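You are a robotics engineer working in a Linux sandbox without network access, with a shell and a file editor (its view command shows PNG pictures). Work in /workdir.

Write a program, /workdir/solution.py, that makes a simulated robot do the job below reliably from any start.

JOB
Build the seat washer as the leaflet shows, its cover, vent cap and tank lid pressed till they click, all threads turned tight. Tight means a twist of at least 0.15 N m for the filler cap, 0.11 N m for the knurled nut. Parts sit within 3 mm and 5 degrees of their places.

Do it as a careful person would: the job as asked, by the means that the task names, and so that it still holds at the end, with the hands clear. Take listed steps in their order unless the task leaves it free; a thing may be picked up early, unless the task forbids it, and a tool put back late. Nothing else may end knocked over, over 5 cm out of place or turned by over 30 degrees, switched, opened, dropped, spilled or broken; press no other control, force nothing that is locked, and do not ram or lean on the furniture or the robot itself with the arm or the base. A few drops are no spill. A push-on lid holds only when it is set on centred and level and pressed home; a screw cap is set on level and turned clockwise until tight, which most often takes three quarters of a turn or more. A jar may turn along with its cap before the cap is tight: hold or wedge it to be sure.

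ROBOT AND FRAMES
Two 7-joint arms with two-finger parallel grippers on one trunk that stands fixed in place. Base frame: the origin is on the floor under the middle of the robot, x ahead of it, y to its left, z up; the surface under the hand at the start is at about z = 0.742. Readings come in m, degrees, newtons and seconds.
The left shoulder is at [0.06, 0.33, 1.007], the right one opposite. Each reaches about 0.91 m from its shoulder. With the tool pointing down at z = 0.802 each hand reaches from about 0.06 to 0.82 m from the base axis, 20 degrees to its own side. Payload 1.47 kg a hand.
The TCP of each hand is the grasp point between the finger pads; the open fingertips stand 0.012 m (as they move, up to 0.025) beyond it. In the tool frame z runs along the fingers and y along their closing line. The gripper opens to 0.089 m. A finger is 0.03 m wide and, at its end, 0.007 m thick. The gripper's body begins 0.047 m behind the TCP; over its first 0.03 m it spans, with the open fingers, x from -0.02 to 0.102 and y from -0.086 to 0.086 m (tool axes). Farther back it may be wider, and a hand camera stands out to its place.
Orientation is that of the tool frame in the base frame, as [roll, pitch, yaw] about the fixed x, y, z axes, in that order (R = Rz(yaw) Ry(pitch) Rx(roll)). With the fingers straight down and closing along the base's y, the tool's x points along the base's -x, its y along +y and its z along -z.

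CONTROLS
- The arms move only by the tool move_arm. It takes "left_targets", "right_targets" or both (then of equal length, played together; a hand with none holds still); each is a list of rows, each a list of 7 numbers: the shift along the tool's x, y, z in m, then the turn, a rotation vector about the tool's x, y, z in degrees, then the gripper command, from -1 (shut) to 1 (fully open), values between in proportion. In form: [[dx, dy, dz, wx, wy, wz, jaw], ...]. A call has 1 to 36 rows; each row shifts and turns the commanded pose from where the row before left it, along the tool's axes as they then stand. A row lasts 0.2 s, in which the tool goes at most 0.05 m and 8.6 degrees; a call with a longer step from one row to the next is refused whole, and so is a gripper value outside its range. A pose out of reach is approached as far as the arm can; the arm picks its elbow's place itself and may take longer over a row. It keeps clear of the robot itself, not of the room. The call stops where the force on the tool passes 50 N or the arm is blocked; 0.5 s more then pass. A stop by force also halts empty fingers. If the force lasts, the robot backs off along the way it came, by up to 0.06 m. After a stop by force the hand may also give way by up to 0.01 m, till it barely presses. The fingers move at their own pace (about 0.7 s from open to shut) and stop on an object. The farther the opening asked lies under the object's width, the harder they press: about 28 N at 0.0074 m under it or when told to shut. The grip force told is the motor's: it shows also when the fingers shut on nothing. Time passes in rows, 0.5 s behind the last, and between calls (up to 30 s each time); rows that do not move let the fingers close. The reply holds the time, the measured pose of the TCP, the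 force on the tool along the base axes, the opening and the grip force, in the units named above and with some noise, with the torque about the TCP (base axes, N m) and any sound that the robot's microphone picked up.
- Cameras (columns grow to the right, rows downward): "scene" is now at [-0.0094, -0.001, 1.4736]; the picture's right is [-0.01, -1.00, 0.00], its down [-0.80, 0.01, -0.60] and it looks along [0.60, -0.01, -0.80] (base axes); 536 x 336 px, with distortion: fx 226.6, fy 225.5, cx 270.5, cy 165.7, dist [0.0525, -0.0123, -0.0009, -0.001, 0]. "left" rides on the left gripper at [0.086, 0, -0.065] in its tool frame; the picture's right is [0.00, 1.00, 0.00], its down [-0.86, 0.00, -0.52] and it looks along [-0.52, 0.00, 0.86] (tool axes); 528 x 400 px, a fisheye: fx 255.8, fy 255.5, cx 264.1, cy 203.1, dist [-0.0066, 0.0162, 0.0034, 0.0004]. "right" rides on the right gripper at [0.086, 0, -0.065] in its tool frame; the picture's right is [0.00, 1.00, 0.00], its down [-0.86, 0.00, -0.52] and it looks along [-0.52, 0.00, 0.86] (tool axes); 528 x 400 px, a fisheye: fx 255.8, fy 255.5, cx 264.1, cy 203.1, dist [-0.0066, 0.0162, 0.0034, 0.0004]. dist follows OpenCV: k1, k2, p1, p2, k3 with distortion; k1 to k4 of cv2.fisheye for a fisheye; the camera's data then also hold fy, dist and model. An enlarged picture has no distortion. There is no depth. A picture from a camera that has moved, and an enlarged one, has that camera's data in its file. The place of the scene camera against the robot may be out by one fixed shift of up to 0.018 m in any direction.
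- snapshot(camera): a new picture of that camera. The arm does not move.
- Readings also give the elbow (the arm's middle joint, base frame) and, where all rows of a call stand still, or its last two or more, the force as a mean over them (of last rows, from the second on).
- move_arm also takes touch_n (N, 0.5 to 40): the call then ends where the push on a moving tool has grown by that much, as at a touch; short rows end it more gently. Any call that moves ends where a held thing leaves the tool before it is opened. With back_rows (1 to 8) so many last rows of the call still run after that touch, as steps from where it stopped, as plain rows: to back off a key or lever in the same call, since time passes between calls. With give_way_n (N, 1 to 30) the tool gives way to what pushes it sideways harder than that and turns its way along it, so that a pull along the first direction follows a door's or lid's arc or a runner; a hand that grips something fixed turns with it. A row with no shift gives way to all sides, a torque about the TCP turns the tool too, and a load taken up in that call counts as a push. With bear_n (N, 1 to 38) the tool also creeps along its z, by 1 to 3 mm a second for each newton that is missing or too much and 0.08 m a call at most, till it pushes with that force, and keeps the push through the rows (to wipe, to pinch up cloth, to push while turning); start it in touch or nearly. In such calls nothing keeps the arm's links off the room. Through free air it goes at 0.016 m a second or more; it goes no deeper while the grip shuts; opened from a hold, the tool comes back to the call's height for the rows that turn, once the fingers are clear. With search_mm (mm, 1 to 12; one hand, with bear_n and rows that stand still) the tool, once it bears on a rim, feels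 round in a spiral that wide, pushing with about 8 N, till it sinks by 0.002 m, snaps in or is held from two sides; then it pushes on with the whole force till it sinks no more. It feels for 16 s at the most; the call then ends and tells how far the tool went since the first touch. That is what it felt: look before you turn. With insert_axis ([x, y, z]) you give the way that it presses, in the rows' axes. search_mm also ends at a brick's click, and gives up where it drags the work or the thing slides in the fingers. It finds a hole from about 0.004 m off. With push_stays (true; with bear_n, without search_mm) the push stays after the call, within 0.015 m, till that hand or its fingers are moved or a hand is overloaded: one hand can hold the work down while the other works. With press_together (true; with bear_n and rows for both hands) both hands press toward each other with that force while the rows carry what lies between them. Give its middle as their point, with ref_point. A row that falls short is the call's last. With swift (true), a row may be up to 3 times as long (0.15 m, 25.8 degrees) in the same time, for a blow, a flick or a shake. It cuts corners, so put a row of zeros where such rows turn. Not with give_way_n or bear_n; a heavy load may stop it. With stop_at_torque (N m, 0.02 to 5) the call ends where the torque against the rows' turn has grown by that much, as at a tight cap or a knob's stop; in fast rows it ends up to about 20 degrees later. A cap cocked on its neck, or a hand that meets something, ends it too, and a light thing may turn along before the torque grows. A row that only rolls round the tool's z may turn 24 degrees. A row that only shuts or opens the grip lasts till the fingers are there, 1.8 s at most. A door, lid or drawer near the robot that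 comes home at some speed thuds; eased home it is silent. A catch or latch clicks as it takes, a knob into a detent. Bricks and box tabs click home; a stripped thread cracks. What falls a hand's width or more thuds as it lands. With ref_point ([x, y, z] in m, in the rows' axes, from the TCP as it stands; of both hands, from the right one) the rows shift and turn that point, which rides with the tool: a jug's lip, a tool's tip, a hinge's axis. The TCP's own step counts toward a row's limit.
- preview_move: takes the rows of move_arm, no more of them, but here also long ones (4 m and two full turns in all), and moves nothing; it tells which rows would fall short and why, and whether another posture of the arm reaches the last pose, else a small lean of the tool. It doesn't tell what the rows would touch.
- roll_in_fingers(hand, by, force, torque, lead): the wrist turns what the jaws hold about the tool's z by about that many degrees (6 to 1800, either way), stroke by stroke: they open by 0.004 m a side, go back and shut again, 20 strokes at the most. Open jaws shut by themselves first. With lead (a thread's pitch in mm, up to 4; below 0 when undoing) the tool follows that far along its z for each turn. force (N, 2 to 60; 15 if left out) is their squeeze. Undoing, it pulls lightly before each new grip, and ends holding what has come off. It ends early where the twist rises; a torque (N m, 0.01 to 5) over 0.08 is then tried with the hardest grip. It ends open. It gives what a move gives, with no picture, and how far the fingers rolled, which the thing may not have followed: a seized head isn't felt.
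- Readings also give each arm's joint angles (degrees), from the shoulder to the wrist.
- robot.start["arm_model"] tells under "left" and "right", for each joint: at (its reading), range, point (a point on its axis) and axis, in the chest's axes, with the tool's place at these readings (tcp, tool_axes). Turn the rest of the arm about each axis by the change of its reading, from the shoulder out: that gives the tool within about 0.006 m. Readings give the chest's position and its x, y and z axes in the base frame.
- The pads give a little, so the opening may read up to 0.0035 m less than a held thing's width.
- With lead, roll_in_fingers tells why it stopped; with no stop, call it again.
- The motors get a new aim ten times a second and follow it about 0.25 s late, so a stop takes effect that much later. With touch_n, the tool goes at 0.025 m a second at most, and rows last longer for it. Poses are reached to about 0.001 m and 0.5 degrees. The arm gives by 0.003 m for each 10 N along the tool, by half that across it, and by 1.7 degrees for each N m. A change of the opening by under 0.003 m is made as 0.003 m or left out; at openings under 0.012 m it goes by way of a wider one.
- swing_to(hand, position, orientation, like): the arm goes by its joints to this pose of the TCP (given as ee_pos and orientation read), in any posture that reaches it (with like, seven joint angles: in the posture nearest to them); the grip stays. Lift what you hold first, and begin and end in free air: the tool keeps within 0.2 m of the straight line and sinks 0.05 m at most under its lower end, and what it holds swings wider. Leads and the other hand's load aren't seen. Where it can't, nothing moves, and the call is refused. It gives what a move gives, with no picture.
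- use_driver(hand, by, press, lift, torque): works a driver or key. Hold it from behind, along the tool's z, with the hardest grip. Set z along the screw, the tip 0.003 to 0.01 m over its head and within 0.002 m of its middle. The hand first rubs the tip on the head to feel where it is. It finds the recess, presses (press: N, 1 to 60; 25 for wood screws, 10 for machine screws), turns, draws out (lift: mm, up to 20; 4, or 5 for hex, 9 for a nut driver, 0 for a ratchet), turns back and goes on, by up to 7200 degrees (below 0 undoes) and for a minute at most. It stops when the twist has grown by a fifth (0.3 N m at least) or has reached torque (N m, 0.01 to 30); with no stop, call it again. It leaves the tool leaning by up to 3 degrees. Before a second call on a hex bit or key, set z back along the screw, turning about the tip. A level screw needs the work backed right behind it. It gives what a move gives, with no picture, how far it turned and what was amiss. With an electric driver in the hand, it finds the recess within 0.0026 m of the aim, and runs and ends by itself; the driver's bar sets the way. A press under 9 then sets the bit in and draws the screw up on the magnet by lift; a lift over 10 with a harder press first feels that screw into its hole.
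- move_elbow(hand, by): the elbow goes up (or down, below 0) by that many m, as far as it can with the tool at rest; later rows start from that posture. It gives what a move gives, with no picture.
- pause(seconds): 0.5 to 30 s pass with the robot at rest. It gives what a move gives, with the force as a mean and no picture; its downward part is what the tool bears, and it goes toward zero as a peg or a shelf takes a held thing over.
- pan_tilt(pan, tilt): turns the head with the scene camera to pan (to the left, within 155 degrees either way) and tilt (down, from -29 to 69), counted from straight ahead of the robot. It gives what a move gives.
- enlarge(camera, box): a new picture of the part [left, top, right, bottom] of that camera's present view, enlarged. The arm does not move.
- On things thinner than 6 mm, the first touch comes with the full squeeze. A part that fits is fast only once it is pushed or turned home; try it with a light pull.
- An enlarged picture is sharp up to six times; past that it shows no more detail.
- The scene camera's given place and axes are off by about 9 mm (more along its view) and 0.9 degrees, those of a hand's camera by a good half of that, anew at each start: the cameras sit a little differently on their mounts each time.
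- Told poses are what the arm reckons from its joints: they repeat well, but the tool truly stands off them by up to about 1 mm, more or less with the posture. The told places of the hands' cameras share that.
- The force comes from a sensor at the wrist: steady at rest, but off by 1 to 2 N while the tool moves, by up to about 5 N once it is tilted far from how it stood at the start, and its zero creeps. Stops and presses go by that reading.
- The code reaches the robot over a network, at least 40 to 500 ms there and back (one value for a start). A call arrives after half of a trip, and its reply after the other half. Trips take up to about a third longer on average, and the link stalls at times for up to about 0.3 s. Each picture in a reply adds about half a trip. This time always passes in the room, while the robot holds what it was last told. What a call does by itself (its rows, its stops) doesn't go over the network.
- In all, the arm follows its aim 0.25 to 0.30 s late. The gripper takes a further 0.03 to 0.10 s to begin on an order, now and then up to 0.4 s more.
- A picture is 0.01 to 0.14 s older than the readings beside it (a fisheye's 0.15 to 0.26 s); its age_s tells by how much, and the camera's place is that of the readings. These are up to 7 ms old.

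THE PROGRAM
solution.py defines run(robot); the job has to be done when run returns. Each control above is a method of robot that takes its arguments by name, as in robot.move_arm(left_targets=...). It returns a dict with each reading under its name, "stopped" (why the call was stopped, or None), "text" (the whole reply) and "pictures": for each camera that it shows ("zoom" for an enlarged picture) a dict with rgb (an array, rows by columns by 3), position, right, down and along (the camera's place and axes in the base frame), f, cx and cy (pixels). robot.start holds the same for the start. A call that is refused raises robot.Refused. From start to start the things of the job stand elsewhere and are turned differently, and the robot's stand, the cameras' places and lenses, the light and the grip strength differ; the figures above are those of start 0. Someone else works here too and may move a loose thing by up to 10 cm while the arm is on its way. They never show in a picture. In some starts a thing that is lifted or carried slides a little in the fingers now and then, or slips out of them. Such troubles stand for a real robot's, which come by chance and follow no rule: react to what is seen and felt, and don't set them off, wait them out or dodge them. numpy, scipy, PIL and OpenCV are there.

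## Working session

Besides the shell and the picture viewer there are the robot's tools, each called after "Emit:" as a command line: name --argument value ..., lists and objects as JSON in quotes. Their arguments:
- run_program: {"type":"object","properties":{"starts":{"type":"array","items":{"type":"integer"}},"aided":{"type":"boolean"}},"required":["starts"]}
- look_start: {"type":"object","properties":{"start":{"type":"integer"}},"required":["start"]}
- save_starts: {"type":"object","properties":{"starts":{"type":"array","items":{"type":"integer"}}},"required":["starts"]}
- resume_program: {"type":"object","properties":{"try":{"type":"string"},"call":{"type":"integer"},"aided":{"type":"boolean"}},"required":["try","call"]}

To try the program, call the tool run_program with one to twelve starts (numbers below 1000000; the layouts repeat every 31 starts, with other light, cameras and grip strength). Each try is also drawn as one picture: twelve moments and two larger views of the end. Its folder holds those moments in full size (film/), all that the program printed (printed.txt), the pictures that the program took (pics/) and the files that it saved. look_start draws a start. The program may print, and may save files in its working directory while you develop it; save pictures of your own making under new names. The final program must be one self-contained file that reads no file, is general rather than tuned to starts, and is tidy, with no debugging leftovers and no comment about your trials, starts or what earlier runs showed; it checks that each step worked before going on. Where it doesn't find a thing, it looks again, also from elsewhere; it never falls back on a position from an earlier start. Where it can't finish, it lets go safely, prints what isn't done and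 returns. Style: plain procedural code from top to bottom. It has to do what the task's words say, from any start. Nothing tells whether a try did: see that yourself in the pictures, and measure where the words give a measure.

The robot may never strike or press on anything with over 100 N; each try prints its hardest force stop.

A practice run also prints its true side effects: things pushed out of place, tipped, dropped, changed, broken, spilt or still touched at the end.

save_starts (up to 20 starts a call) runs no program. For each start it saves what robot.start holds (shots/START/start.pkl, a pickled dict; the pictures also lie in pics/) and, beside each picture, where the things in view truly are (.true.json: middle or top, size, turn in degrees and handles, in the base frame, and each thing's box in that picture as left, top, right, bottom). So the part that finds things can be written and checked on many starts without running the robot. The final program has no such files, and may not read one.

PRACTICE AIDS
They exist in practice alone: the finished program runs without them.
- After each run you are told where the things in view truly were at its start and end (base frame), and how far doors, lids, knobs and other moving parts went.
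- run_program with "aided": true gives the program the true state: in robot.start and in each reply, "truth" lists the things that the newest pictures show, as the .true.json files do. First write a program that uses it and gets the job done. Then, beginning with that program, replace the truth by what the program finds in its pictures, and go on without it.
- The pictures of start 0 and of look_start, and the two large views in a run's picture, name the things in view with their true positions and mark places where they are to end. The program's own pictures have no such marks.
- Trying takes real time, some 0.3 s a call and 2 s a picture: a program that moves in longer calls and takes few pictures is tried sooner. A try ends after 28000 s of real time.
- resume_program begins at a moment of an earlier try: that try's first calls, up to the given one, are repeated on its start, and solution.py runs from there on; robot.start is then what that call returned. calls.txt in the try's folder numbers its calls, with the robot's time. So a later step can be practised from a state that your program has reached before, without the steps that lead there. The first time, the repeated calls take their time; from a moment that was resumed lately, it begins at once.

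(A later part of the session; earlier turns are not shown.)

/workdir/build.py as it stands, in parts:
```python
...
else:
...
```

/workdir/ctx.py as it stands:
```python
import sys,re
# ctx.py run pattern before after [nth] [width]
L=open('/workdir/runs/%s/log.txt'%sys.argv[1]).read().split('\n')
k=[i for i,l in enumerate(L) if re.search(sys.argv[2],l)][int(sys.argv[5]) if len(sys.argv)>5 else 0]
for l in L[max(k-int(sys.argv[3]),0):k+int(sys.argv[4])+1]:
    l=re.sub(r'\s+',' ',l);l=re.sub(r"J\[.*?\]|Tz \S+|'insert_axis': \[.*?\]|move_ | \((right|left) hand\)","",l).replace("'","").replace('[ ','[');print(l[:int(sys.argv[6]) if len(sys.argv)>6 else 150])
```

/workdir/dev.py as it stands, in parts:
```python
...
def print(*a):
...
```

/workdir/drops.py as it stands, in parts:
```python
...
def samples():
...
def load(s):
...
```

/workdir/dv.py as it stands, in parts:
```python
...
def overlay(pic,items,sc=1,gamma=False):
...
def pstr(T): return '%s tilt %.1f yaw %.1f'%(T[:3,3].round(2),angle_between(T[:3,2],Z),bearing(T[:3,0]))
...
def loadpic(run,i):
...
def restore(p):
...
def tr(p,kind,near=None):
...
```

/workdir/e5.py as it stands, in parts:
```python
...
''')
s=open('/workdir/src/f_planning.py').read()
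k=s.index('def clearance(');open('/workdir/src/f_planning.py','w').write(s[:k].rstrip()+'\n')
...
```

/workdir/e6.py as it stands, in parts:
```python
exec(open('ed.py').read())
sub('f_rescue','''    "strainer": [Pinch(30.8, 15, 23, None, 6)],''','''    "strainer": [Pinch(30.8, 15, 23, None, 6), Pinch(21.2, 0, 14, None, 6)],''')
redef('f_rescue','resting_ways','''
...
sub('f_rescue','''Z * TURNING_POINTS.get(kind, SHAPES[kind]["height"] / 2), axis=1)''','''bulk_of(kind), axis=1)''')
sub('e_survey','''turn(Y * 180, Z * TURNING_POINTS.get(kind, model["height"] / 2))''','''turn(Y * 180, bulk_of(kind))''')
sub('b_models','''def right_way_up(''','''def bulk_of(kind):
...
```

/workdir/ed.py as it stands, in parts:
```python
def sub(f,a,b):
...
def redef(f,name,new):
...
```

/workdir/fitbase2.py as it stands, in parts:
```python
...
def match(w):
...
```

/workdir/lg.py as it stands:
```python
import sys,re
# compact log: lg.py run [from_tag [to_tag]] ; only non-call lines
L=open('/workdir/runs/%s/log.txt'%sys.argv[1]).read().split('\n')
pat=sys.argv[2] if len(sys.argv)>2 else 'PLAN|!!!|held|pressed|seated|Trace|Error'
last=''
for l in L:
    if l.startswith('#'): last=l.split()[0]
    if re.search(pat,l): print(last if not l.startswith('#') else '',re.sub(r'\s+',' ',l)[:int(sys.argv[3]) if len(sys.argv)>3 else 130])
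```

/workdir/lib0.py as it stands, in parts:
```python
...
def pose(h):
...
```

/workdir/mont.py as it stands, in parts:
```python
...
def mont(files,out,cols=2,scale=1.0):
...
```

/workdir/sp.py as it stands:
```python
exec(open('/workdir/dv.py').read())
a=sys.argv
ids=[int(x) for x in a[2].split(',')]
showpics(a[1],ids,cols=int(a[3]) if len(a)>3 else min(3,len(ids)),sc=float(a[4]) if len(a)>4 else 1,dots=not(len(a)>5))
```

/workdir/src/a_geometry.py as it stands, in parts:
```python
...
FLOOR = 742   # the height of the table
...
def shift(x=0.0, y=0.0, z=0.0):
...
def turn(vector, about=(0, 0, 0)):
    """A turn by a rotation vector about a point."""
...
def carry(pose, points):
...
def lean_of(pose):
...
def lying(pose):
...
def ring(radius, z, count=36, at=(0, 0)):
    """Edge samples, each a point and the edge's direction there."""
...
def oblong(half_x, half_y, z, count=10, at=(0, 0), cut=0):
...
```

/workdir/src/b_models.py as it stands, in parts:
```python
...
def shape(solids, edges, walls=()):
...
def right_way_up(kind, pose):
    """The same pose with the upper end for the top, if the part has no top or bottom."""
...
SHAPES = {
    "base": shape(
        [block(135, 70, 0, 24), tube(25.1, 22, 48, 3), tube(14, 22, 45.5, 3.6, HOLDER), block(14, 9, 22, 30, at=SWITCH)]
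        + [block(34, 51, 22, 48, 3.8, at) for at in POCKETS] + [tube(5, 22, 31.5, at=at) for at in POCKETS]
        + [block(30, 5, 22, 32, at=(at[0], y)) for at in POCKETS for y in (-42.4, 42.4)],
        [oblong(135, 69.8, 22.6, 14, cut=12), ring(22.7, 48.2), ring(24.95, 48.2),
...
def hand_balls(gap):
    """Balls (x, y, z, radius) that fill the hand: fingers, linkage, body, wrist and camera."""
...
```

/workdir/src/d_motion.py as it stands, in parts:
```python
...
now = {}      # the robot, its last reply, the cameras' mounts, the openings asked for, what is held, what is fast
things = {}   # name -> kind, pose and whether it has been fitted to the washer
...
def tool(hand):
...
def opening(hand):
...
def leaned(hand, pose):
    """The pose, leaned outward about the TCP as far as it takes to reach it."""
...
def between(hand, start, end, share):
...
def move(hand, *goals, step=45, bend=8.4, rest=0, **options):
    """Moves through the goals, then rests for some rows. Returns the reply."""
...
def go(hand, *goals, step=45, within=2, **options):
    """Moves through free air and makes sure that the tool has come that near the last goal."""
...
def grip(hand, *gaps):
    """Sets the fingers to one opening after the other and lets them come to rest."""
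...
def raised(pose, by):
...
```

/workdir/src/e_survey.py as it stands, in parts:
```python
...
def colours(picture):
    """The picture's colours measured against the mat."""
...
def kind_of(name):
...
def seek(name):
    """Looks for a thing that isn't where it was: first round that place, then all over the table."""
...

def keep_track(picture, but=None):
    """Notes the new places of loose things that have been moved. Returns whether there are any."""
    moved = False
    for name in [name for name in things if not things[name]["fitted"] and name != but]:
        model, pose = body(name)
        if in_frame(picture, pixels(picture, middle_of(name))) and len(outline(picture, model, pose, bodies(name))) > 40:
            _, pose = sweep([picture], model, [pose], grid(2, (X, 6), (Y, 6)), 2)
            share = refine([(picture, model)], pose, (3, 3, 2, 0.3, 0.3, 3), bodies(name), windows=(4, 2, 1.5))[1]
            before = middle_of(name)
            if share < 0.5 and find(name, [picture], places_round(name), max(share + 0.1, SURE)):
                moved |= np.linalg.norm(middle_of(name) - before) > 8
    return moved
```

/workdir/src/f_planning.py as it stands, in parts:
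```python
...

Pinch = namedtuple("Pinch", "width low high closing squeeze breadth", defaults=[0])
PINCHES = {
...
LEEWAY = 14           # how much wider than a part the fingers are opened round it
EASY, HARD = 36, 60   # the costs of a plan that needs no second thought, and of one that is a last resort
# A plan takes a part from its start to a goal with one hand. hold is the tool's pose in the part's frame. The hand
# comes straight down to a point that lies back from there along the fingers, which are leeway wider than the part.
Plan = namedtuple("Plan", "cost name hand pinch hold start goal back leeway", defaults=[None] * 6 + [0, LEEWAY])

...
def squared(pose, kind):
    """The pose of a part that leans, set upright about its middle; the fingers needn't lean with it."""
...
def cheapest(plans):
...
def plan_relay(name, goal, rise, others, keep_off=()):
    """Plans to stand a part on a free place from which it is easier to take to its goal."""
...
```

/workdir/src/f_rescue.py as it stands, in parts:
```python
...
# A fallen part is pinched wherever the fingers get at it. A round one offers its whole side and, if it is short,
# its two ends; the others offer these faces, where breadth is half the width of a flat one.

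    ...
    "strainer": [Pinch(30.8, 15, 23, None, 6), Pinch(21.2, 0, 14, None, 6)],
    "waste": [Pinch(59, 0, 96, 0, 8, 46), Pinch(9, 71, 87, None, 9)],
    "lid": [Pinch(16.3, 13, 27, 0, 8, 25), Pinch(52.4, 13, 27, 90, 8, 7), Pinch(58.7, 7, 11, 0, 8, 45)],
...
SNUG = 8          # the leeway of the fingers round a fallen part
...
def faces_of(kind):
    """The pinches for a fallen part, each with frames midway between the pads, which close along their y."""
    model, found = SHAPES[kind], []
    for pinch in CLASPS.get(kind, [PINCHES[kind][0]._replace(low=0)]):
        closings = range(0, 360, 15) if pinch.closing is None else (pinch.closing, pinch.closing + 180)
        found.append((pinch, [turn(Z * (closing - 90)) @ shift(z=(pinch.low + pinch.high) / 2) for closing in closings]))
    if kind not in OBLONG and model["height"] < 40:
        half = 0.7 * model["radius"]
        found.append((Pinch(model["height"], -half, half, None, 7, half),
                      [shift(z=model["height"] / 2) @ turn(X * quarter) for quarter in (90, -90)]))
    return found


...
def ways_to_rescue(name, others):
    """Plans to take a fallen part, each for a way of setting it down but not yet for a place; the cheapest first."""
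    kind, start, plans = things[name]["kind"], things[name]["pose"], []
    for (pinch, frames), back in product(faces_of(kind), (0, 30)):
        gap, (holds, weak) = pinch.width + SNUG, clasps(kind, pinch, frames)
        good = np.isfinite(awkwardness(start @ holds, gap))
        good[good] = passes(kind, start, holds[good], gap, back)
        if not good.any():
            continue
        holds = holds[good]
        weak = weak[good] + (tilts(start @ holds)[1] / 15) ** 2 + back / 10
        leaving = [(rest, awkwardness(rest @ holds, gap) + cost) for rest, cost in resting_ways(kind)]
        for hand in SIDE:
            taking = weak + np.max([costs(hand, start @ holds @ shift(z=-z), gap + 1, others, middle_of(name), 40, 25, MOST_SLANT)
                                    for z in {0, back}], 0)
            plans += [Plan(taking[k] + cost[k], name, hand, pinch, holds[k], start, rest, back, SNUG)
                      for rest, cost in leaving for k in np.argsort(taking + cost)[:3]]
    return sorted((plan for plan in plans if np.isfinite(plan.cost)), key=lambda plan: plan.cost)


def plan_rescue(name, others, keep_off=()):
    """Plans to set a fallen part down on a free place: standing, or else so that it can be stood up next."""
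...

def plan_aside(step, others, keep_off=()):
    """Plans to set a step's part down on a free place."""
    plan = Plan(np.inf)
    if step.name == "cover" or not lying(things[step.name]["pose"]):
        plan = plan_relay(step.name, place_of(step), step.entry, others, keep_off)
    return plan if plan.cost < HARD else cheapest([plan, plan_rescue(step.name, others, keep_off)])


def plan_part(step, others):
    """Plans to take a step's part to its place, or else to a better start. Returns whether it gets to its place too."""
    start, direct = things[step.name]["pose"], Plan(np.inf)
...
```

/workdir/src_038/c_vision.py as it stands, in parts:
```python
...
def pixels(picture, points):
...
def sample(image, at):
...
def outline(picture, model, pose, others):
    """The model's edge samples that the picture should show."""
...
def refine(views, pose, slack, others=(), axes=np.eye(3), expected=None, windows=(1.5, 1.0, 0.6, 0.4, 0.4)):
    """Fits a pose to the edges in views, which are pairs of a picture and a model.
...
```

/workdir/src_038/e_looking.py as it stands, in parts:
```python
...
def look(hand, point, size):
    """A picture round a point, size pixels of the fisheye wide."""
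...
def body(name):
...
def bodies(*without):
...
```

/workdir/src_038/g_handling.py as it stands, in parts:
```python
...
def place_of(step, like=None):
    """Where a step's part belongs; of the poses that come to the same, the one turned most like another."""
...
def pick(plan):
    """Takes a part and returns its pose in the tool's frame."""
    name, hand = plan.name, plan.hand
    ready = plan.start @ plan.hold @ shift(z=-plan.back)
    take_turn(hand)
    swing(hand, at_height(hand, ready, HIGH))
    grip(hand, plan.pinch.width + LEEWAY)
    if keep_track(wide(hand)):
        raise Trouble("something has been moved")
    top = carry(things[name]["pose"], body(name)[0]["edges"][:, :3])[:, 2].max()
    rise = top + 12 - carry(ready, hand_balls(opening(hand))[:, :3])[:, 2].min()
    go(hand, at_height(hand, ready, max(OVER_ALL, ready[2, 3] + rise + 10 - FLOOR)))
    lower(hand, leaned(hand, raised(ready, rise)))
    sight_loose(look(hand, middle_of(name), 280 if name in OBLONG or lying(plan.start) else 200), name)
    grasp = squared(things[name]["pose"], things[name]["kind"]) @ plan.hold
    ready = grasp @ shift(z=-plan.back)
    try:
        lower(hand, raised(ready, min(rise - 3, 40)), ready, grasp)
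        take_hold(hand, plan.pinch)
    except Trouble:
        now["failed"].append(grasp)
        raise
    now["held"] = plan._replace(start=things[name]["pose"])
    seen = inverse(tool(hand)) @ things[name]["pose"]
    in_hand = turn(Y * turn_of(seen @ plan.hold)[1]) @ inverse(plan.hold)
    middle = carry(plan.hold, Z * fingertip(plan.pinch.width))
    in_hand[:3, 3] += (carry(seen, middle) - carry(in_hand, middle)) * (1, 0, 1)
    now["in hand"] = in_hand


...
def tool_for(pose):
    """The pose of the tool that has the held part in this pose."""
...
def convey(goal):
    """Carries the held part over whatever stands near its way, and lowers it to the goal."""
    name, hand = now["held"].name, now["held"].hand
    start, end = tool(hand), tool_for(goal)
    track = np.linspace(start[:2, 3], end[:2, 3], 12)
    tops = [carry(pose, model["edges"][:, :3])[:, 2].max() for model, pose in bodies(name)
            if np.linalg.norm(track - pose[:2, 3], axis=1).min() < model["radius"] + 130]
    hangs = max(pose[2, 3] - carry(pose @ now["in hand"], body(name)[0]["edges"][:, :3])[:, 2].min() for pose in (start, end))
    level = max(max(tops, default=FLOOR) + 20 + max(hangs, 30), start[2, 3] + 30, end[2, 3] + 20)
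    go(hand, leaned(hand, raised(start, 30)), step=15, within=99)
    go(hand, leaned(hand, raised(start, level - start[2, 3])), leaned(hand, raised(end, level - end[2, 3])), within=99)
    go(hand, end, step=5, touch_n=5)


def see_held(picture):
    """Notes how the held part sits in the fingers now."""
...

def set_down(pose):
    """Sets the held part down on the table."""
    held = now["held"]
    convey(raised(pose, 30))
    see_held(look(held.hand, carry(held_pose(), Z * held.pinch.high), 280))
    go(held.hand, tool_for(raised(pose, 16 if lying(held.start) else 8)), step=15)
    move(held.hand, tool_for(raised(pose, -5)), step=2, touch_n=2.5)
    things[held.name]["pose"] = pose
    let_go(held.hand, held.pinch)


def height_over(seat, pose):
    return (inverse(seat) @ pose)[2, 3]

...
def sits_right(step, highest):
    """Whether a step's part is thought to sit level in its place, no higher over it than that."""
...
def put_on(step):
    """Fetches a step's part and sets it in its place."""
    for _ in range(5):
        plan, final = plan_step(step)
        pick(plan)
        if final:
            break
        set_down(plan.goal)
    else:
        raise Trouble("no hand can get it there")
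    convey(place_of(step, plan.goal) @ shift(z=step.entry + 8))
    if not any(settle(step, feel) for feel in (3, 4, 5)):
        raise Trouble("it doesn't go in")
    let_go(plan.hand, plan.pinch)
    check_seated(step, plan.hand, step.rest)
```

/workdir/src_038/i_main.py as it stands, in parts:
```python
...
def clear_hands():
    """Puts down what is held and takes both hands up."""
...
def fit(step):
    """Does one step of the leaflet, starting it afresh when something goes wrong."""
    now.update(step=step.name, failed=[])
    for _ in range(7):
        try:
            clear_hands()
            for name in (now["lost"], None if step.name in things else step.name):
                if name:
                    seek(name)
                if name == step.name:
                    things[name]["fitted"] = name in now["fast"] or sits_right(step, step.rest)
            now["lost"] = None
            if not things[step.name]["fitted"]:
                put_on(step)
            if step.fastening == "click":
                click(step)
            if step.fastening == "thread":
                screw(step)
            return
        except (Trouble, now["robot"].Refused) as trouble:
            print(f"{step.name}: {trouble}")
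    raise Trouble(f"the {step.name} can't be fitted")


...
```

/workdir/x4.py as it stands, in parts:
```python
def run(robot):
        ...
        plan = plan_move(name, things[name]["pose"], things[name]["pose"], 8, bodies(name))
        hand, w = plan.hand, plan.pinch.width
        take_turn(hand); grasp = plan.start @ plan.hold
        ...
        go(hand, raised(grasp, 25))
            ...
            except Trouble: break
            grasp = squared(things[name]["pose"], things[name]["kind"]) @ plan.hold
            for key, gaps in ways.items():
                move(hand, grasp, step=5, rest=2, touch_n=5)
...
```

View /workdir/v.png

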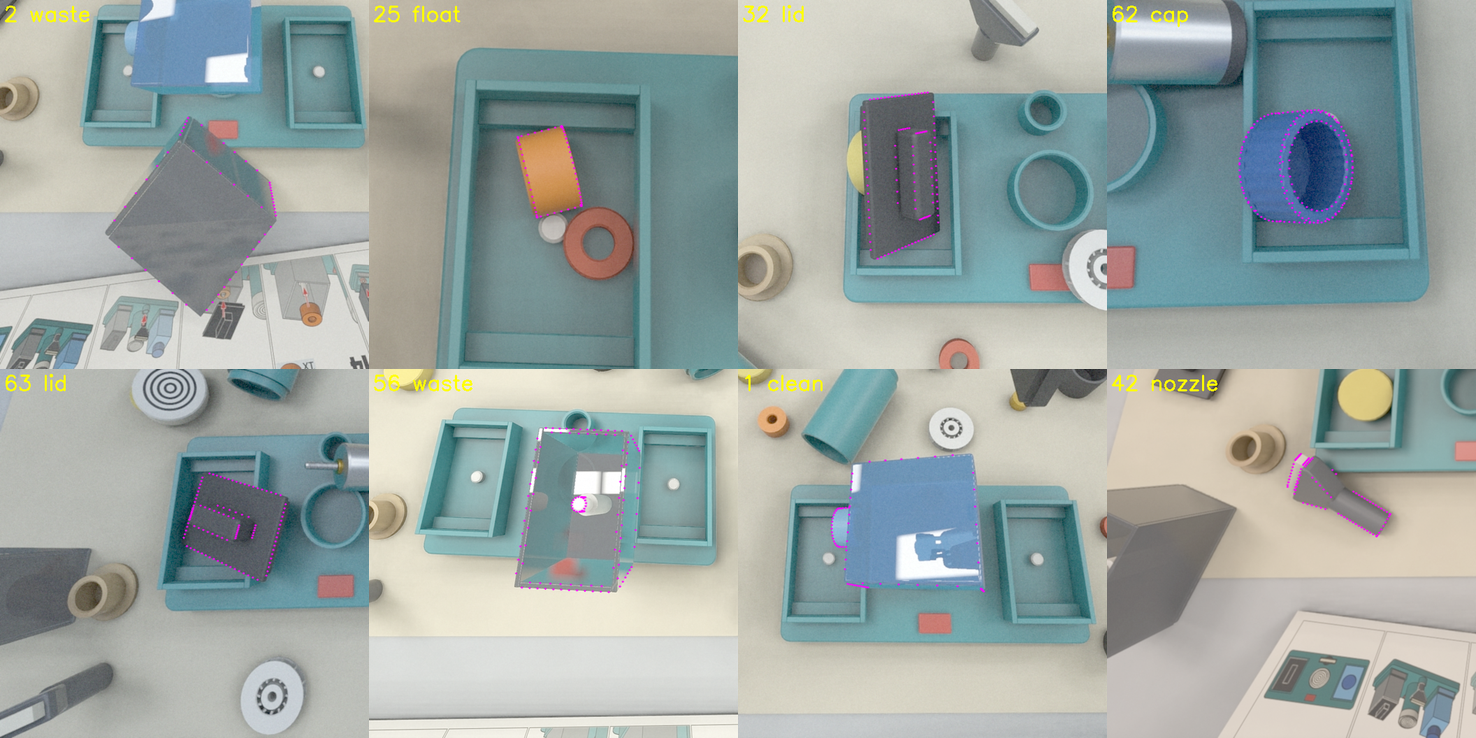

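```bash
cd /workdir; cat > e7.py <<'E'
exec(open('ed.py').read())
sub('f_planning','''Pinch = namedtuple("Pinch", "width low high closing squeeze breadth", defaults=[0])''','''Pinch = namedtuple("Pinch", "width low high closing squeeze breadth offset", defaults=[0, 0])''')
sub('f_rescue','''# its two ends; the others offer these faces, where breadth is half the width of a flat one.''','''# its two ends; the others offer these faces. breadth is half the width of a flat one; a wall has an offset from the axis.''')
sub('f_rescue','''Pinch(9, 71, 87, None, 9)],''','''Pinch(2.8, 60, 96, 90, 8, 26, 44.8), Pinch(9, 71, 87, None, 9)],''')
sub('f_rescue','''        found.append((pinch, [turn(Z * (closing - 90)) @ shift(z=(pinch.low + pinch.high) / 2) for closing in closings]))''',
'''        found.append((pinch, [turn(Z * (closing - 90)) @ shift(0, offset, (pinch.low + pinch.high) / 2)
                              for closing in closings for offset in {pinch.offset, -pinch.offset}]))''')
redef('f_rescue','plan_aside','''
def plan_aside(step, others, keep_off=()):
    """Plans to set a step's part down on a free place."""
    start, plan = things[step.name]["pose"], Plan(np.inf)
    if step.name == "cover" or not lying(start):
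        plan = plan_relay(step.name, place_of(step), step.entry, others, keep_off)
    if plan.cost > HARD and (lean_of(start) > 5 or start[2, 3] > FLOOR + 8):
        plan = cheapest([plan, plan_rescue(step.name, others, keep_off)])
    return plan
''')
# handling
sub('g_handling','''    grip(hand, plan.pinch.width + LEEWAY)
''','''    grip(hand, plan.pinch.width + plan.leeway)
''')
sub('g_handling','''    grasp = squared(things[name]["pose"], things[name]["kind"]) @ plan.hold
''','''    grasp = (things[name]["pose"] if plan.rescue else squared(things[name]["pose"], things[name]["kind"])) @ plan.hold
''')
sub('g_handling','''plan.leeway''','''(SNUG if plan.rescue else LEEWAY)''')
sub('f_planning','''Plan = namedtuple("Plan", "cost name hand pinch hold start goal back leeway", defaults=[None] * 6 + [0, LEEWAY])''',
'''Plan = namedtuple("Plan", "cost name hand pinch hold start goal back rescue", defaults=[None] * 6 + [0, False])''')
sub('f_planning','''# comes straight down to a point that lies back from there along the fingers, which are leeway wider than the part.''',
'''# comes straight down to a point that lies back from there along the fingers. A rescue is for a part that has fallen.''')
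sub('f_rescue','''start, rest, back, SNUG)''','''start, rest, back, True)''')
sub('g_handling','''    hangs = max(pose[2, 3] - carry(pose @ now["in hand"], body(name)[0]["edges"][:, :3])[:, 2].min() for pose in (start, end))
    level = max(max(tops, default=FLOOR) + 20 + max(hangs, 30), start[2, 3] + 30, end[2, 3] + 20)
''','''    load = np.vstack([carry(now["in hand"], body(name)[0]["edges"][:, :3]), hand_balls(opening(hand))[:, :3]])
    hangs = max(-(load @ between(hand, start, end, share)[2, :3]).min() for share in (0, 0.25, 0.5, 0.75, 1))
    level = max(max(tops, default=FLOOR) + 20 + max(hangs, 30), start[2, 3] + 30, end[2, 3] + 20)
''')
redef('g_handling','let_go','''
def let_go(hand, pinch, back=0):
    now["held"] = None
    grip(hand, pinch.width + 8)
    drawn = tool(hand) @ shift(z=-back)
    go(hand, *[drawn] * (back > 0), leaned(hand, raised(drawn, min(pinch.high - pinch.low + 15, 40))), step=12, within=99)
''')
redef('g_handling','set_down','''
def set_down(pose):
    """Sets the held part down on the table; unless it stands on its foot there, it has to be found afresh."""
    held, kind = now["held"], kind_of(now["held"].name)
    convey(raised(pose, 30))
    see_held(look(held.hand, carry(tool(held.hand), Z * 15), 280))
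    go(held.hand, tool_for(raised(pose, 16 if lying(held.start) else 8)), step=15)
    move(held.hand, tool_for(raised(pose, -8)), step=2, touch_n=2.5)
    things[held.name]["pose"] = right_way_up(kind, pose)
    if lean_of(things[held.name]["pose"]) > 1:
        now["lost"] = held.name
    let_go(held.hand, held.pinch, held.back)
''')
sub('g_handling','''        set_down(plan.goal)
    else:''','''        set_down(plan.goal)
        seek_lost()
    else:''')
open('src/e_survey.py','a').write('')
sub('e_survey','''def keep_track(''','''def seek_lost():
    if now["lost"]:
        seek(now["lost"])
    now["lost"] = None


def keep_track(''')
sub('i_main','''    for _ in range(7):
        try:
            clear_hands()
            for name in (now["lost"], None if step.name in things else step.name):
                if name:
                    seek(name)
                if name == step.name:
                    things[name]["fitted"] = name in now["fast"] or sits_right(step, step.rest)
            now["lost"] = None
            if not things[step.name]["fitted"]:''','''    for _ in range(10):
        try:
            clear_hands()
            seek_lost()
            if step.name not in things:
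                seek(step.name)
            if not things[step.name]["fitted"] and not (step.name in now["fast"] or sits_right(step, step.rest)):''')
E
grep -n '"fitted"' src/*.py | cut -c1-170; grep -n '"lost"\]\|lost=' src/*.py | cut -c1-150
```

```text
src/e_looking.py:78:            if thing["fitted"]:
src/e_survey.py:156:    others = [body(known) for known in things if known != name and not things[known]["fitted"]]
src/e_survey.py:165:    things.setdefault(name, {"kind": kind_of(name), "pose": pose, "fitted": False})
src/e_survey.py:298:        things[name] = {"kind": kind, "pose": rested(SHAPES[kind], best[1]), "fitted": False}
src/e_survey.py:318:    for name in [name for name in things if not things[name]["fitted"] and name != but]:
src/g_handling.py:16:    built = [done for done in STEPS[:STEPS.index(step)] if things[done.name]["fitted"]]
src/g_handling.py:246:    things[name]["fitted"] = right or name in now["fast"]
src/h_threads.py:43:        things[name]["fitted"] = False
src/i_main.py:31:                    things[name]["fitted"] = name in now["fast"] or sits_right(step, step.rest)
src/i_main.py:33:            if not things[step.name]["fitted"]:
src/d_motion.py:132:            now["lost"] = "base"
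src/f_rescue.py:144:        now["lost"] = step.name
src/g_handling.py:49:        now["lost"] = name
src/g_handling.py:169:        now["lost"] = "base"
src/g_handling.py:248:        now["lost"] = name
src/i_main.py:12:        now.update(held=None, lost=held.name)
src/i_main.py:27:            for name in (now["lost"], None if step.name in things else step.name):
src/i_main.py:32:            now["lost"] = None
src/i_main.py:57:               asked=dict.fromkeys(SIDE, FULLY_OPEN), step=None, held=None, lost=None, fast=set(), catches=0)
```

```bash
cd /workdir; python3 - <<'E'
s=open('e7.py').read()
s=s[:s.index("sub('g_handling','''        set_down(plan.goal)")]
s+='''
sub('g_handling',"""        set_down(plan.goal)
    else:""","""        set_down(plan.goal)
        if now["lost"]:
            seek(plan.name)
            now["lost"] = None
    else:""")
sub('i_main','for _ in range(7):','for _ in range(10):')
'''
open('e7.py','w').write(s)
E
python3 e7.py && python3 build.py - && export OMP_NUM_THREADS=1 && (python3 t34.py 0 2 66 > /tmp/b0.txt 2>&1 & python3 t34.py 1 5 67 > /tmp/b1.txt 2>&1; wait; cat /tmp/b0.txt /tmp/b1.txt); cat t10.py; ls /tmp/found_* | wc -l
```

```text
2106 lines
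2 waste t98 low0 [702.  21.] NONE 1s
66 nut t73 low0 [596. 129.] 44>139 15 2s
5 nut t91 low0 [534. 188.] 53>90 22>41 NONE 26s
67 waste t89 low0 [ 880. -233.] 27>0B 11 1s
exec(open('dv.py').read())
S=sys.argv[1:]
for s in S:
    th,now['area']=pickle.load(open('/tmp/found_%s.pkl'%s,'rb'));things.clear();things.update(th)
    out=[];t0=time.time()
    for st in STEPS:
        n=st[0];o=n.replace(' seal','')[:4]+':';big=0
        for k in range(5):
            try: p,final=plan_step(st)
            except Trouble: o+='FAIL';big=1;break
            o+='%s%.0f%s%.0f%s'%('' if p.name==n else '('+p.name+')',p.cost,p.hand[0].upper(),angle_between(p.hold[:3,2],-Z),'b'*PINCHES[things[p.name]['kind']].index(p.pinch))
            big|=p.cost>33 or not final or p.pinch!=PINCHES[things[p.name]['kind']][0] or n=='cover'
            if final:break
            things[p.name]['pose']=p.goal;o+='>'
        if big:out.append(o)
        things[n].update(pose=place_of(st),fitted=True)
    print(s,'%.0fs'%(time.time()-t0),' '.join(out),flush=True)
41
```

```bash
cd /workdir; python3 lg.py 038_start70 'PLAN waste|SEEK|sought|fallen|!!!|true-minus-mine waste|sight waste|held waste|seated waste' 200 | head -60
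```

```text
#425 PLAN waste final 18 right pinch 9 back 0 tilt 0 from [ 711. -400. 742.] roll 55 to [ 615. -230. 775.] roll 52
#431  sight waste 0.92 d[ 0.36 -0.31 0.54] r[-0.07 0.04 -0.14] [ 710.95 -399.9 742.54] tilt 0.1 yaw 79.1
#431  true-minus-mine waste [ 0. -0.2 -0.5] true [0.711, -0.4, 0.79] tilt 0 yaw 79.0
#436 !!! waste: it slipped out of the fingers
#438 SEEK waste
#456  fallen waste [ 573. -299. 809.] 0.63 [ 596.65 -329.24 775.18] tilt 53.4 yaw -87.0
#465  fallen waste [ 626. -342. 834.] 0.71 [ 596.69 -329.06 775.66] tilt 54.0 yaw -87.4
#465  sought waste [ 596.69 -329.06 771.99] tilt 54.0 yaw -87.4
#465  true-minus-mine waste [-0.2 -0.5 3.8] true [0.577, -0.296, 0.804] tilt 125 yaw -88.0
#465 PLAN waste final 25 right pinch 9 back 30 tilt 12 from [ 597. -329. 772.] roll -88 to [ 615. -230. 775.] roll -78
#471  sight waste 0.62 d[-0.03 -0.31 2.19] r[-0.39 -0.17 0.23] [ 596.65 -329.37 774.18] tilt 54.4 yaw -87.4
#471  true-minus-mine waste [ 0. -0.3 1.9] true [0.577, -0.296, 0.804] tilt 125 yaw -88.0
#472 !!! waste: the fingers met something
#473 PLAN waste final 25 right pinch 9 back 30 tilt 12 from [ 597. -329. 774.] roll 92 to [ 615. -230. 775.] roll -89
#479  sight waste 0 d[0. 0. 0.] r[-0. 0. -0.] [ 596.65 -329.37 774.18] tilt 54.4 yaw -87.4
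#479 !!! waste: it isn't where it was
#480 SEEK waste
#498  fallen waste [ 575. -293. 807.] 0.64 [ 596.52 -329.54 775.97] tilt 54.5 yaw -87.4
#507  fallen waste [ 561. -405. 802.] 0.44 [ 548. -415.56 843.94] tilt 176.3 yaw 99.6
#516  fallen waste [ 577. -296. 802.] 0.63 [ 596.72 -329.6 776.31] tilt 54.5 yaw -87.4
#525  fallen waste [ 653. -324. 815.] 0.71 [ 596.66 -329.21 775.81] tilt 54.0 yaw -87.6
#525  sought waste [ 596.66 -329.21 771.94] tilt 54.0 yaw -87.6
#525  true-minus-mine waste [-0.5 -0.6 3.9] true [0.577, -0.296, 0.804] tilt 125 yaw -88.0
#525 PLAN waste final 25 right pinch 9 back 30 tilt 12 from [ 597. -329. 772.] roll 91 to [ 615. -230. 775.] roll -89
#531  sight waste 0.6 d[-0.1 -2.79 0.35] r[0.3 0.09 0.02] [ 596.56 -332. 772.28] tilt 53.7 yaw -87.5
#531  true-minus-mine waste [-0.4 2.3 3.3] true [0.577, -0.296, 0.804] tilt 125 yaw -88.0
#532 !!! waste: the fingers met something
#533 PLAN waste final 30 right pinch 9 back 30 tilt 12 from [ 597. -332. 772.] roll 93 to [ 615. -230. 775.] roll -63
#539  sight waste 0.54 d[2.67 0.55 1.1 ] r[-0.47 -0.12 0. ] [ 599.22 -331.45 773.38] tilt 54.2 yaw -87.6
#539  true-minus-mine waste [-3.1 1.6 1.5] true [0.577, -0.296, 0.803] tilt 125 yaw -88.0
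#540 !!! waste: the fingers met something
#541 PLAN waste final 30 right pinch 9 back 30 tilt 12 from [ 599. -331. 773.] roll -88 to [ 615. -230. 775.] roll -74
#547  sight waste 0 d[0. 0. 0.] r[-0. -0. 0.] [ 599.22 -331.45 773.38] tilt 54.2 yaw -87.6
#547 !!! waste: it isn't where it was
#548 SEEK waste
#566  fallen waste [ 567. -382. 804.] 0.79 [ 539.8 -322.89 785. ] tilt 74.0 yaw 88.5
#566  sought waste [ 539.8 -322.89 782.85] tilt 74.0 yaw 88.5
#566  true-minus-mine waste [-0.9 1. 5.9] true [0.58, -0.301, 0.802] tilt 119 yaw -88.0
#566 !!! waste: no hand can get at it
#566 !!! Giving up: the waste can't be fitted.
#567 !!! Not done: waste, float, lid, nozzle, the last check
```

```bash
cd /workdir; python3 ctx.py 038_start70 'slipped' 8 1 | cut -c1-200; ls runs/038_start70 | grep '^p04[3-7]' | tr '\n' ' '; python3 sp.py 038_start70 450,453,456,459,462,465,471,431 4 0.7
```

```text
#431 picture right
 sight waste 0.92 d[0.36 -0.31 0.54] r[-0.07 0.04 -0.14] [710.95 -399.9 742.54] tilt 0.1 yaw 79.1
 true-minus-mine waste [0. -0.2 -0.5] true [0.711, -0.4, 0.79] tilt 0 yaw 79.0
#432 857s R 11 {touch_n: 5} [711.2, -399.6, 839.0] F [-0.3, -0.7, -0.2]  g 22.8 0.1  
#433 859s R 5 [711.2, -399.5, 839.0] F [-0.6, -0.2, -0.4]  g 8.7 28.4 
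#434 861s R 5 [710.9, -399.7, 869.0] F [-0.2, -0.9, -1.1]  g 8.7 28.4 
#435 863s R 10 [615.0, -230.0, 1001.2] F [-0.3, -0.7, -0.8]  g 8.7 27.9  
#436 866s R 24 {touch_n: 5} [615.6, -229.6, 951.9] F [-0.1, -0.6, -0.2]  g 0.0 22.0  stopped in row 11: the held thing left the tool 
!!! waste: it slipped out of the fingers
#437 867s R 3 [615.6, -229.6, 951.8] F [-0.3, -0.7, 0.1]  g 9.9 0.0 
p0431.pkl p0441.pkl p0444.pkl p0447.pkl p0450.pkl p0453.pkl p0456.pkl p0459.pkl p0462.pkl p0465.pkl p0468.pkl p0471.pkl p0476.pkl p0479.pkl 
```

View /workdir/v.png

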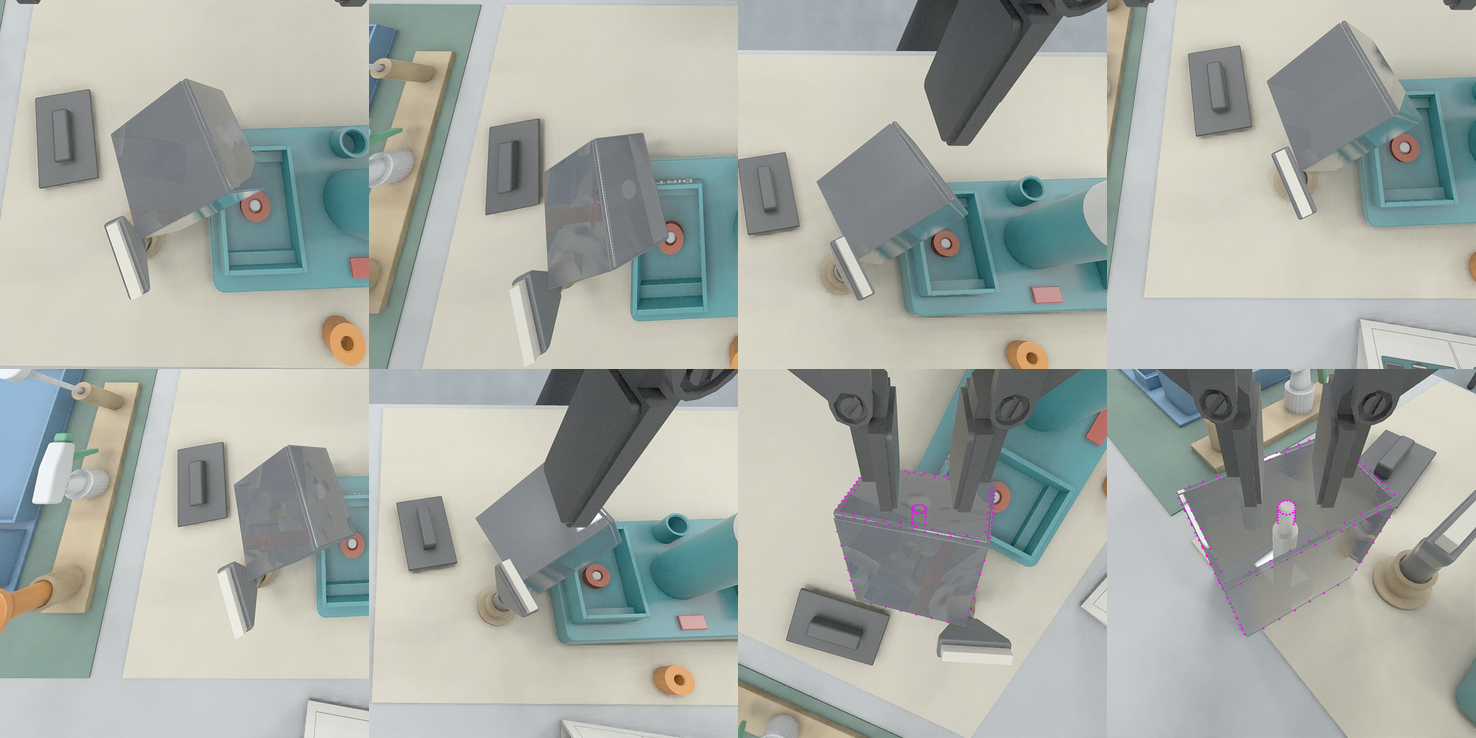

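```bash
cd /workdir; cat > t50.py <<'E'
exec(open('drops.py').read())
import re
TIP=shape(SHAPES["waste"]["solids"],[ring(2.5,87.3,8),ring(1,87.3,4)])
def lum(p,pose):
    e=outline(p,TIP,pose,[])
    if len(e)<8: return None
    v=sample(colours(p),pixels(p,carry(pose,e[:,:3])))[:,2]
    return round(float(np.median(v)),2)
out=[]
for f in sorted(glob.glob('runs/03[4578]*/log.txt')):
    run=f.split('/')[1];L=open(f).read().split('\n');last=None
    for i,l in enumerate(L):
        m=re.match(r'#(\d+) picture',l)
        if m: last=int(m.group(1))
        if l.startswith('      true-minus-mine waste') and L[i-1].startswith(('   sight waste','   askew waste')) and not 'seated' in L[i-1]:
            p=loadpic(run,last);restore(p)
            if not p['marks']: continue
            pose=[T for n,T in p['marks'] if n=='waste'][-1]
            if now.get('mat') is None or p['mat'] is None: continue
            out.append((run[:3]+'_'+run[9:],last,lum(p,pose)))
print(out)
flip=turn(Y*180,Z*48)
pose=shift(596.69,-329.06,775.66)
p=loadpic('038_start70',471);pose=[T for n,T in p['marks'] if n=='waste'][-1]
for i in (450,453,456,459,462,465,471):
    p=loadpic('038_start70',i);print(i,lum(p,pose),lum(p,pose@flip))
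S=[s for s in samples() if s['c'] is not None and s['c'][2]>700]
for i,s in enumerate(S):
    if s['name']=='waste':
        pose=pickle.load(open('/tmp/fallen%d.pkl'%i,'rb'));W,C=load(s)
        print(i,s['tilt'],round(lean_of(pose)),[(lum(p,pose),lum(p,pose@flip)) for p in C])
E
python3 t50.py
```

```text
[('037_11', 548, 0.06), ('037_12', 523, 0.0), ('037_15', 435, 0.02), ('037_31', 461, 0.04), ('037_32', 463, -0.03), ('037_33', 442, 0.16), ('037_34', 555, -0.15), ('037_35', 473, -0.07), ('037_37', 457, -0.22), ('037_38', 444, -0.12), ('037_40', 516, 0.03), ('037_40', 544, None), ('037_40', 552, None), ('037_40', 560, None), ('037_40', 568, None), ('037_40', 576, None), ('037_40', 584, None), ('038_41', 614, -0.05), ('038_42', 458, 0.08), ('038_43', 471, -0.07), ('038_44', 453, -0.1), ('038_45', 452, -0.12), ('038_46', 452, -0.06), ('038_65', 513, -0.1), ('038_67', 475, -0.22), ('038_70', 431, 0.11), ('038_70', 471, -0.85), ('038_70', 531, -0.77), ('038_70', 539, -0.66), ('038_93', 555, 0.01), ('038_94', 468, -0.06), ('038_97', 445, -0.3)]
450 -0.68 None
453 -0.78 None
456 None None
459 None None
462 -0.75 None
465 None None
471 -0.85 None
2 99 98 [(None, None), (None, None), (None, None)]
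28 95 85 [(-1.07, None), (-0.95, None), (-0.78, None)]
48 0 0 [(0.33, None), (0.29, None), (0.36, None)]
56 0 0 [(0.31, None), (0.16, None), (0.23, None)]
67 90 89 [(-0.59, None), (-0.8, None), (None, None)]
```

```bash
cd /workdir; cat > t51.py <<'E'
exec(open('drops.py').read())
S=[s for s in samples() if s['c'] is not None and s['c'][2]>700];ims=[]
for i in (67,28,2):
    s=S[i];pose=pickle.load(open('/tmp/fallen%d.pkl'%i,'rb'));W,C=load(s);things['waste']['pose']=pose
    for p in C: ims.append(overlay(p,[(*body('waste'),[])],1,True)[::-1,::-1])
for i in (544,552,560):
    p=loadpic('037_start40',i);restore(p);pose=[T for n,T in p['marks'] if n=='waste'][-1];print(pstr(pose),tr(p,'waste')['tilt'])
    ims.append(overlay(p,[(SHAPES['waste'],pose,[])],1,True)[::-1,::-1])
mont(ims,'v.png',4,0.7)
E
python3 t51.py
```

```text
[ 872.06 -197.05  772.13] tilt 90.2 yaw 53.3 90
[ 872.85 -196.97  772.24] tilt 90.4 yaw 14.8 90
[ 872.78 -197.11  772.17] tilt 90.5 yaw 11.9 90
```

View /workdir/v.png

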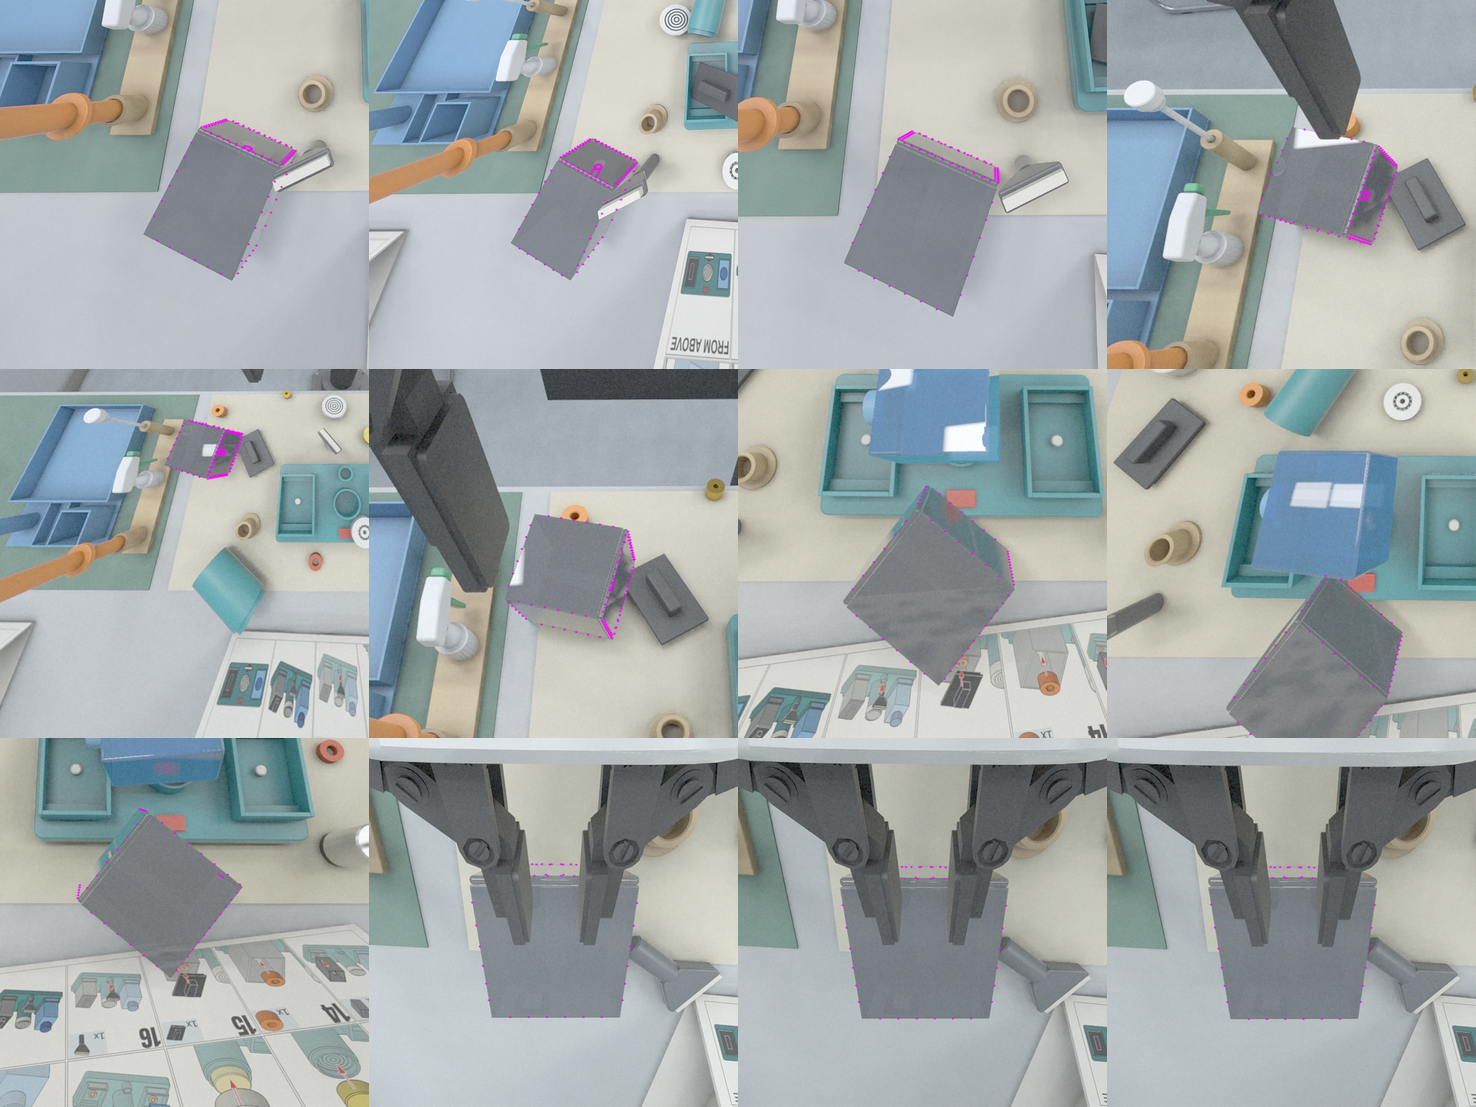

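```bash
cd /workdir; python3 - <<'E'
s=open('t50.py').read()
s=s.replace("    return round(float(np.median(v)),2)","    w=sample(colours(p),pixels(p,carry(pose,ring(13,87,16)[:,:3])))[:,2]\n    return round(float(np.median(v)),2),round(float(np.median(v)-np.median(w)),2)")
open('t50.py','w').write(s)
E
python3 t50.py; cat t25.py; cat bs.sh
```

```text
[('037_11', 548, (0.06, 0.95)), ('037_12', 523, (0.0, 0.83)), ('037_15', 435, (0.02, 0.83)), ('037_31', 461, (0.04, 0.92)), ('037_32', 463, (-0.03, 0.58)), ('037_33', 442, (0.16, 0.95)), ('037_34', 555, (-0.15, 0.74)), ('037_35', 473, (-0.07, 0.65)), ('037_37', 457, (-0.22, 0.67)), ('037_38', 444, (-0.12, 0.64)), ('037_40', 516, (0.03, 0.93)), ('037_40', 544, None), ('037_40', 552, None), ('037_40', 560, None), ('037_40', 568, None), ('037_40', 576, None), ('037_40', 584, None), ('038_41', 614, (-0.05, 0.78)), ('038_42', 458, (0.08, 0.94)), ('038_43', 471, (-0.07, 0.74)), ('038_44', 453, (-0.1, 0.71)), ('038_45', 452, (-0.12, 0.62)), ('038_46', 452, (-0.06, 0.86)), ('038_65', 513, (-0.1, 0.58)), ('038_67', 475, (-0.22, 0.64)), ('038_70', 431, (0.11, 0.73)), ('038_70', 471, (-0.85, 0.05)), ('038_70', 531, (-0.77, 0.11)), ('038_70', 539, (-0.66, 0.15)), ('038_93', 555, (0.01, 0.94)), ('038_94', 468, (-0.06, 0.67)), ('038_97', 445, (-0.3, 0.58))]
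450 (-0.68, 0.03) None
453 (-0.78, 0.2) None
456 None None
459 None None
462 (-0.75, 0.03) None
465 None None
471 (-0.85, 0.05) None
2 99 98 [(None, None), (None, None), (None, None)]
28 95 85 [((-1.07, -0.01), None), ((-0.95, 0.14), None), ((-0.78, -0.02), None)]
48 0 0 [((0.33, 0.82), None), ((0.29, 1.04), None), ((0.36, 0.95), None)]
56 0 0 [((0.31, 1.07), None), ((0.16, 1.05), None), ((0.23, 1.04), None)]
67 90 89 [((-0.59, -0.01), None), ((-0.8, 0.09), None), (None, None)]
exec(open('drops.py').read())
S=[s for s in samples() if s['c'] is not None and s['c'][2]>700];part=int(sys.argv[1]);only=[int(a) for a in sys.argv[2:]];out={}
for i,s in list(enumerate(S))[part::2]:
    if only and i not in only: continue
    W,C=load(s);k=kind_of(s['name']);others=bodies(s['name']);t=time.time()
    places=grid(5,(X,140),(Y,140))+(*(s['c'][:2]+(40,-30)),FLOOR)
    points, size = (places[::2, None] + Z * np.arange(5, 170, 10)[:, None]).reshape(-1, 3), span(SHAPES[k])
    points = points[np.abs(gap_to(others, points) - size / 2 - 3) < size / 2]
    patch = likeness(W, k, points, 0.6 * LOOKS[k][0]);c=[strongest(patch,points,size) for _ in range(5)]
    ds=[np.linalg.norm(m-s['c']) for _,m in c];j=([n for n in range(5) if ds[n]<size+5]+[int(np.argmin(ds))])[0];t1=time.time()
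    sh,pose=search_fallen(C,k,c[j][1] if ds[j]<size+5 else s['c']+3,others);ok,txt=judge(s,pose)
    print(i,k,'rank%d st%.2f d%.0f'%(j,c[j][0],ds[j]),'OK' if ok else 'BAD','%.2f'%sh,txt,'z%d'%s['c'][2],'%.0fs'%(time.time()-t1),flush=True)
    pickle.dump(pose,open('/tmp/fallen%d.pkl'%i,'wb'))
sort -n /tmp/b0.txt /tmp/b1.txt > /tmp/b.txt; echo OK $(grep -c OK /tmp/b.txt) of $(wc -l < /tmp/b.txt); awk '$6=="BAD" || $7<0.6 || $3>"rank1"' /tmp/b.txt
```

```bash
cd /workdir; cat > t52.py <<'E'
exec(open('drops.py').read())
S=[s for s in samples() if s['c'] is not None and s['c'][2]>700]
flip=turn(Y*180,Z*48);base=SHAPES['waste']
cases=[]
for i,fl in ((67,1),(28,1),(2,0),(48,0),(56,0)):
    s=S[i];pose=pickle.load(open('/tmp/fallen%d.pkl'%i,'rb'));W,C=load(s);cases.append((i,C,pose@flip if fl else pose,bodies('waste')))
p=loadpic('038_start70',471);restore(p);pose=[T for n,T in p['marks'] if n=='waste'][-1]
cases.append(('70',[loadpic('038_start70',i) for i in (450,453,456)],pose@flip,bodies('waste')))
p=loadpic('037_start40',544);restore(p);pose=[T for n,T in p['marks'] if n=='waste'][-1]
cases.append(('40',[p],pose@flip,bodies('waste')))
for r,i in (('038_start42',458),('038_start97',445),('037_start11',548)):
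    p=loadpic(r,i);restore(p);cases.append((r,[p],[T for n,T in p['marks'] if n=='waste'][-1],bodies('waste')))
for z in (None,2.4,2.9,3.4):
    m=dict(base) if z is None else dict(base,edges=np.vstack([base['edges'],oblong(29.2,46.2,z,10)]))
    o=[]
    for i,C,pose,others in cases:
        a=[refine([(p,m) for p in C],q,(4,4,4,8,8,8),others,windows=(3,2,1.5,1,.7)) for q in (pose,pose@flip)]
        o.append('%s %.2f:%.0f/%.2f:%.0f'%(i,a[0][1],a[0][2]*(a[0][1]-.2),a[1][1],a[1][2]*(a[1][1]-.2)))
    print(z,' | '.join(o))
E
python3 t52.py
```

```text
None 67 0.74:91/0.57:128 | 28 0.73:105/0.52:120 | 2 0.85:89/0.78:165 | 48 0.82:253/0.78:133 | 56 0.88:261/0.77:125 | 70 0.68:81/0.60:143 | 40 1.00:20/0.94:24 | 038_start42 0.86:82/0.72:36 | 038_start97 0.95:93/0.74:41 | 037_start11 0.88:84/0.68:37
2.4 67 0.69:107/0.59:151 | 28 0.76:143/0.53:146 | 2 0.76:100/0.68:159 | 48 0.83:293/0.74:156 | 56 0.88:288/0.74:159 | 70 0.75:125/0.55:142 | 40 0.97:22/0.79:25 | 038_start42 0.88:91/0.70:39 | 038_start97 0.96:101/0.69:42 | 037_start11 0.90:93/0.67:41
2.9 67 0.72:114/0.55:139 | 28 0.77:145/0.50:130 | 2 0.71:92/0.70:165 | 48 0.82:291/0.72:150 | 56 0.88:288/0.72:136 | 70 0.69:111/0.56:146 | 40 0.93:21/0.81:26 | 038_start42 0.90:93/0.73:41 | 038_start97 0.95:100/0.73:46 | 037_start11 0.89:92/0.60:35
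3.4 67 0.78:126/0.56:141 | 28 0.73:137/0.51:134 | 2 0.80:108/0.71:167 | 48 0.82:289/0.71:146 | 56 0.88:288/0.70:129 | 70 0.70:109/0.53:135 | 40 0.86:19/0.79:25 | 038_start42 0.87:90/0.69:37 | 038_start97 0.95:100/0.74:47 | 037_start11 0.87:89/0.60:35
```

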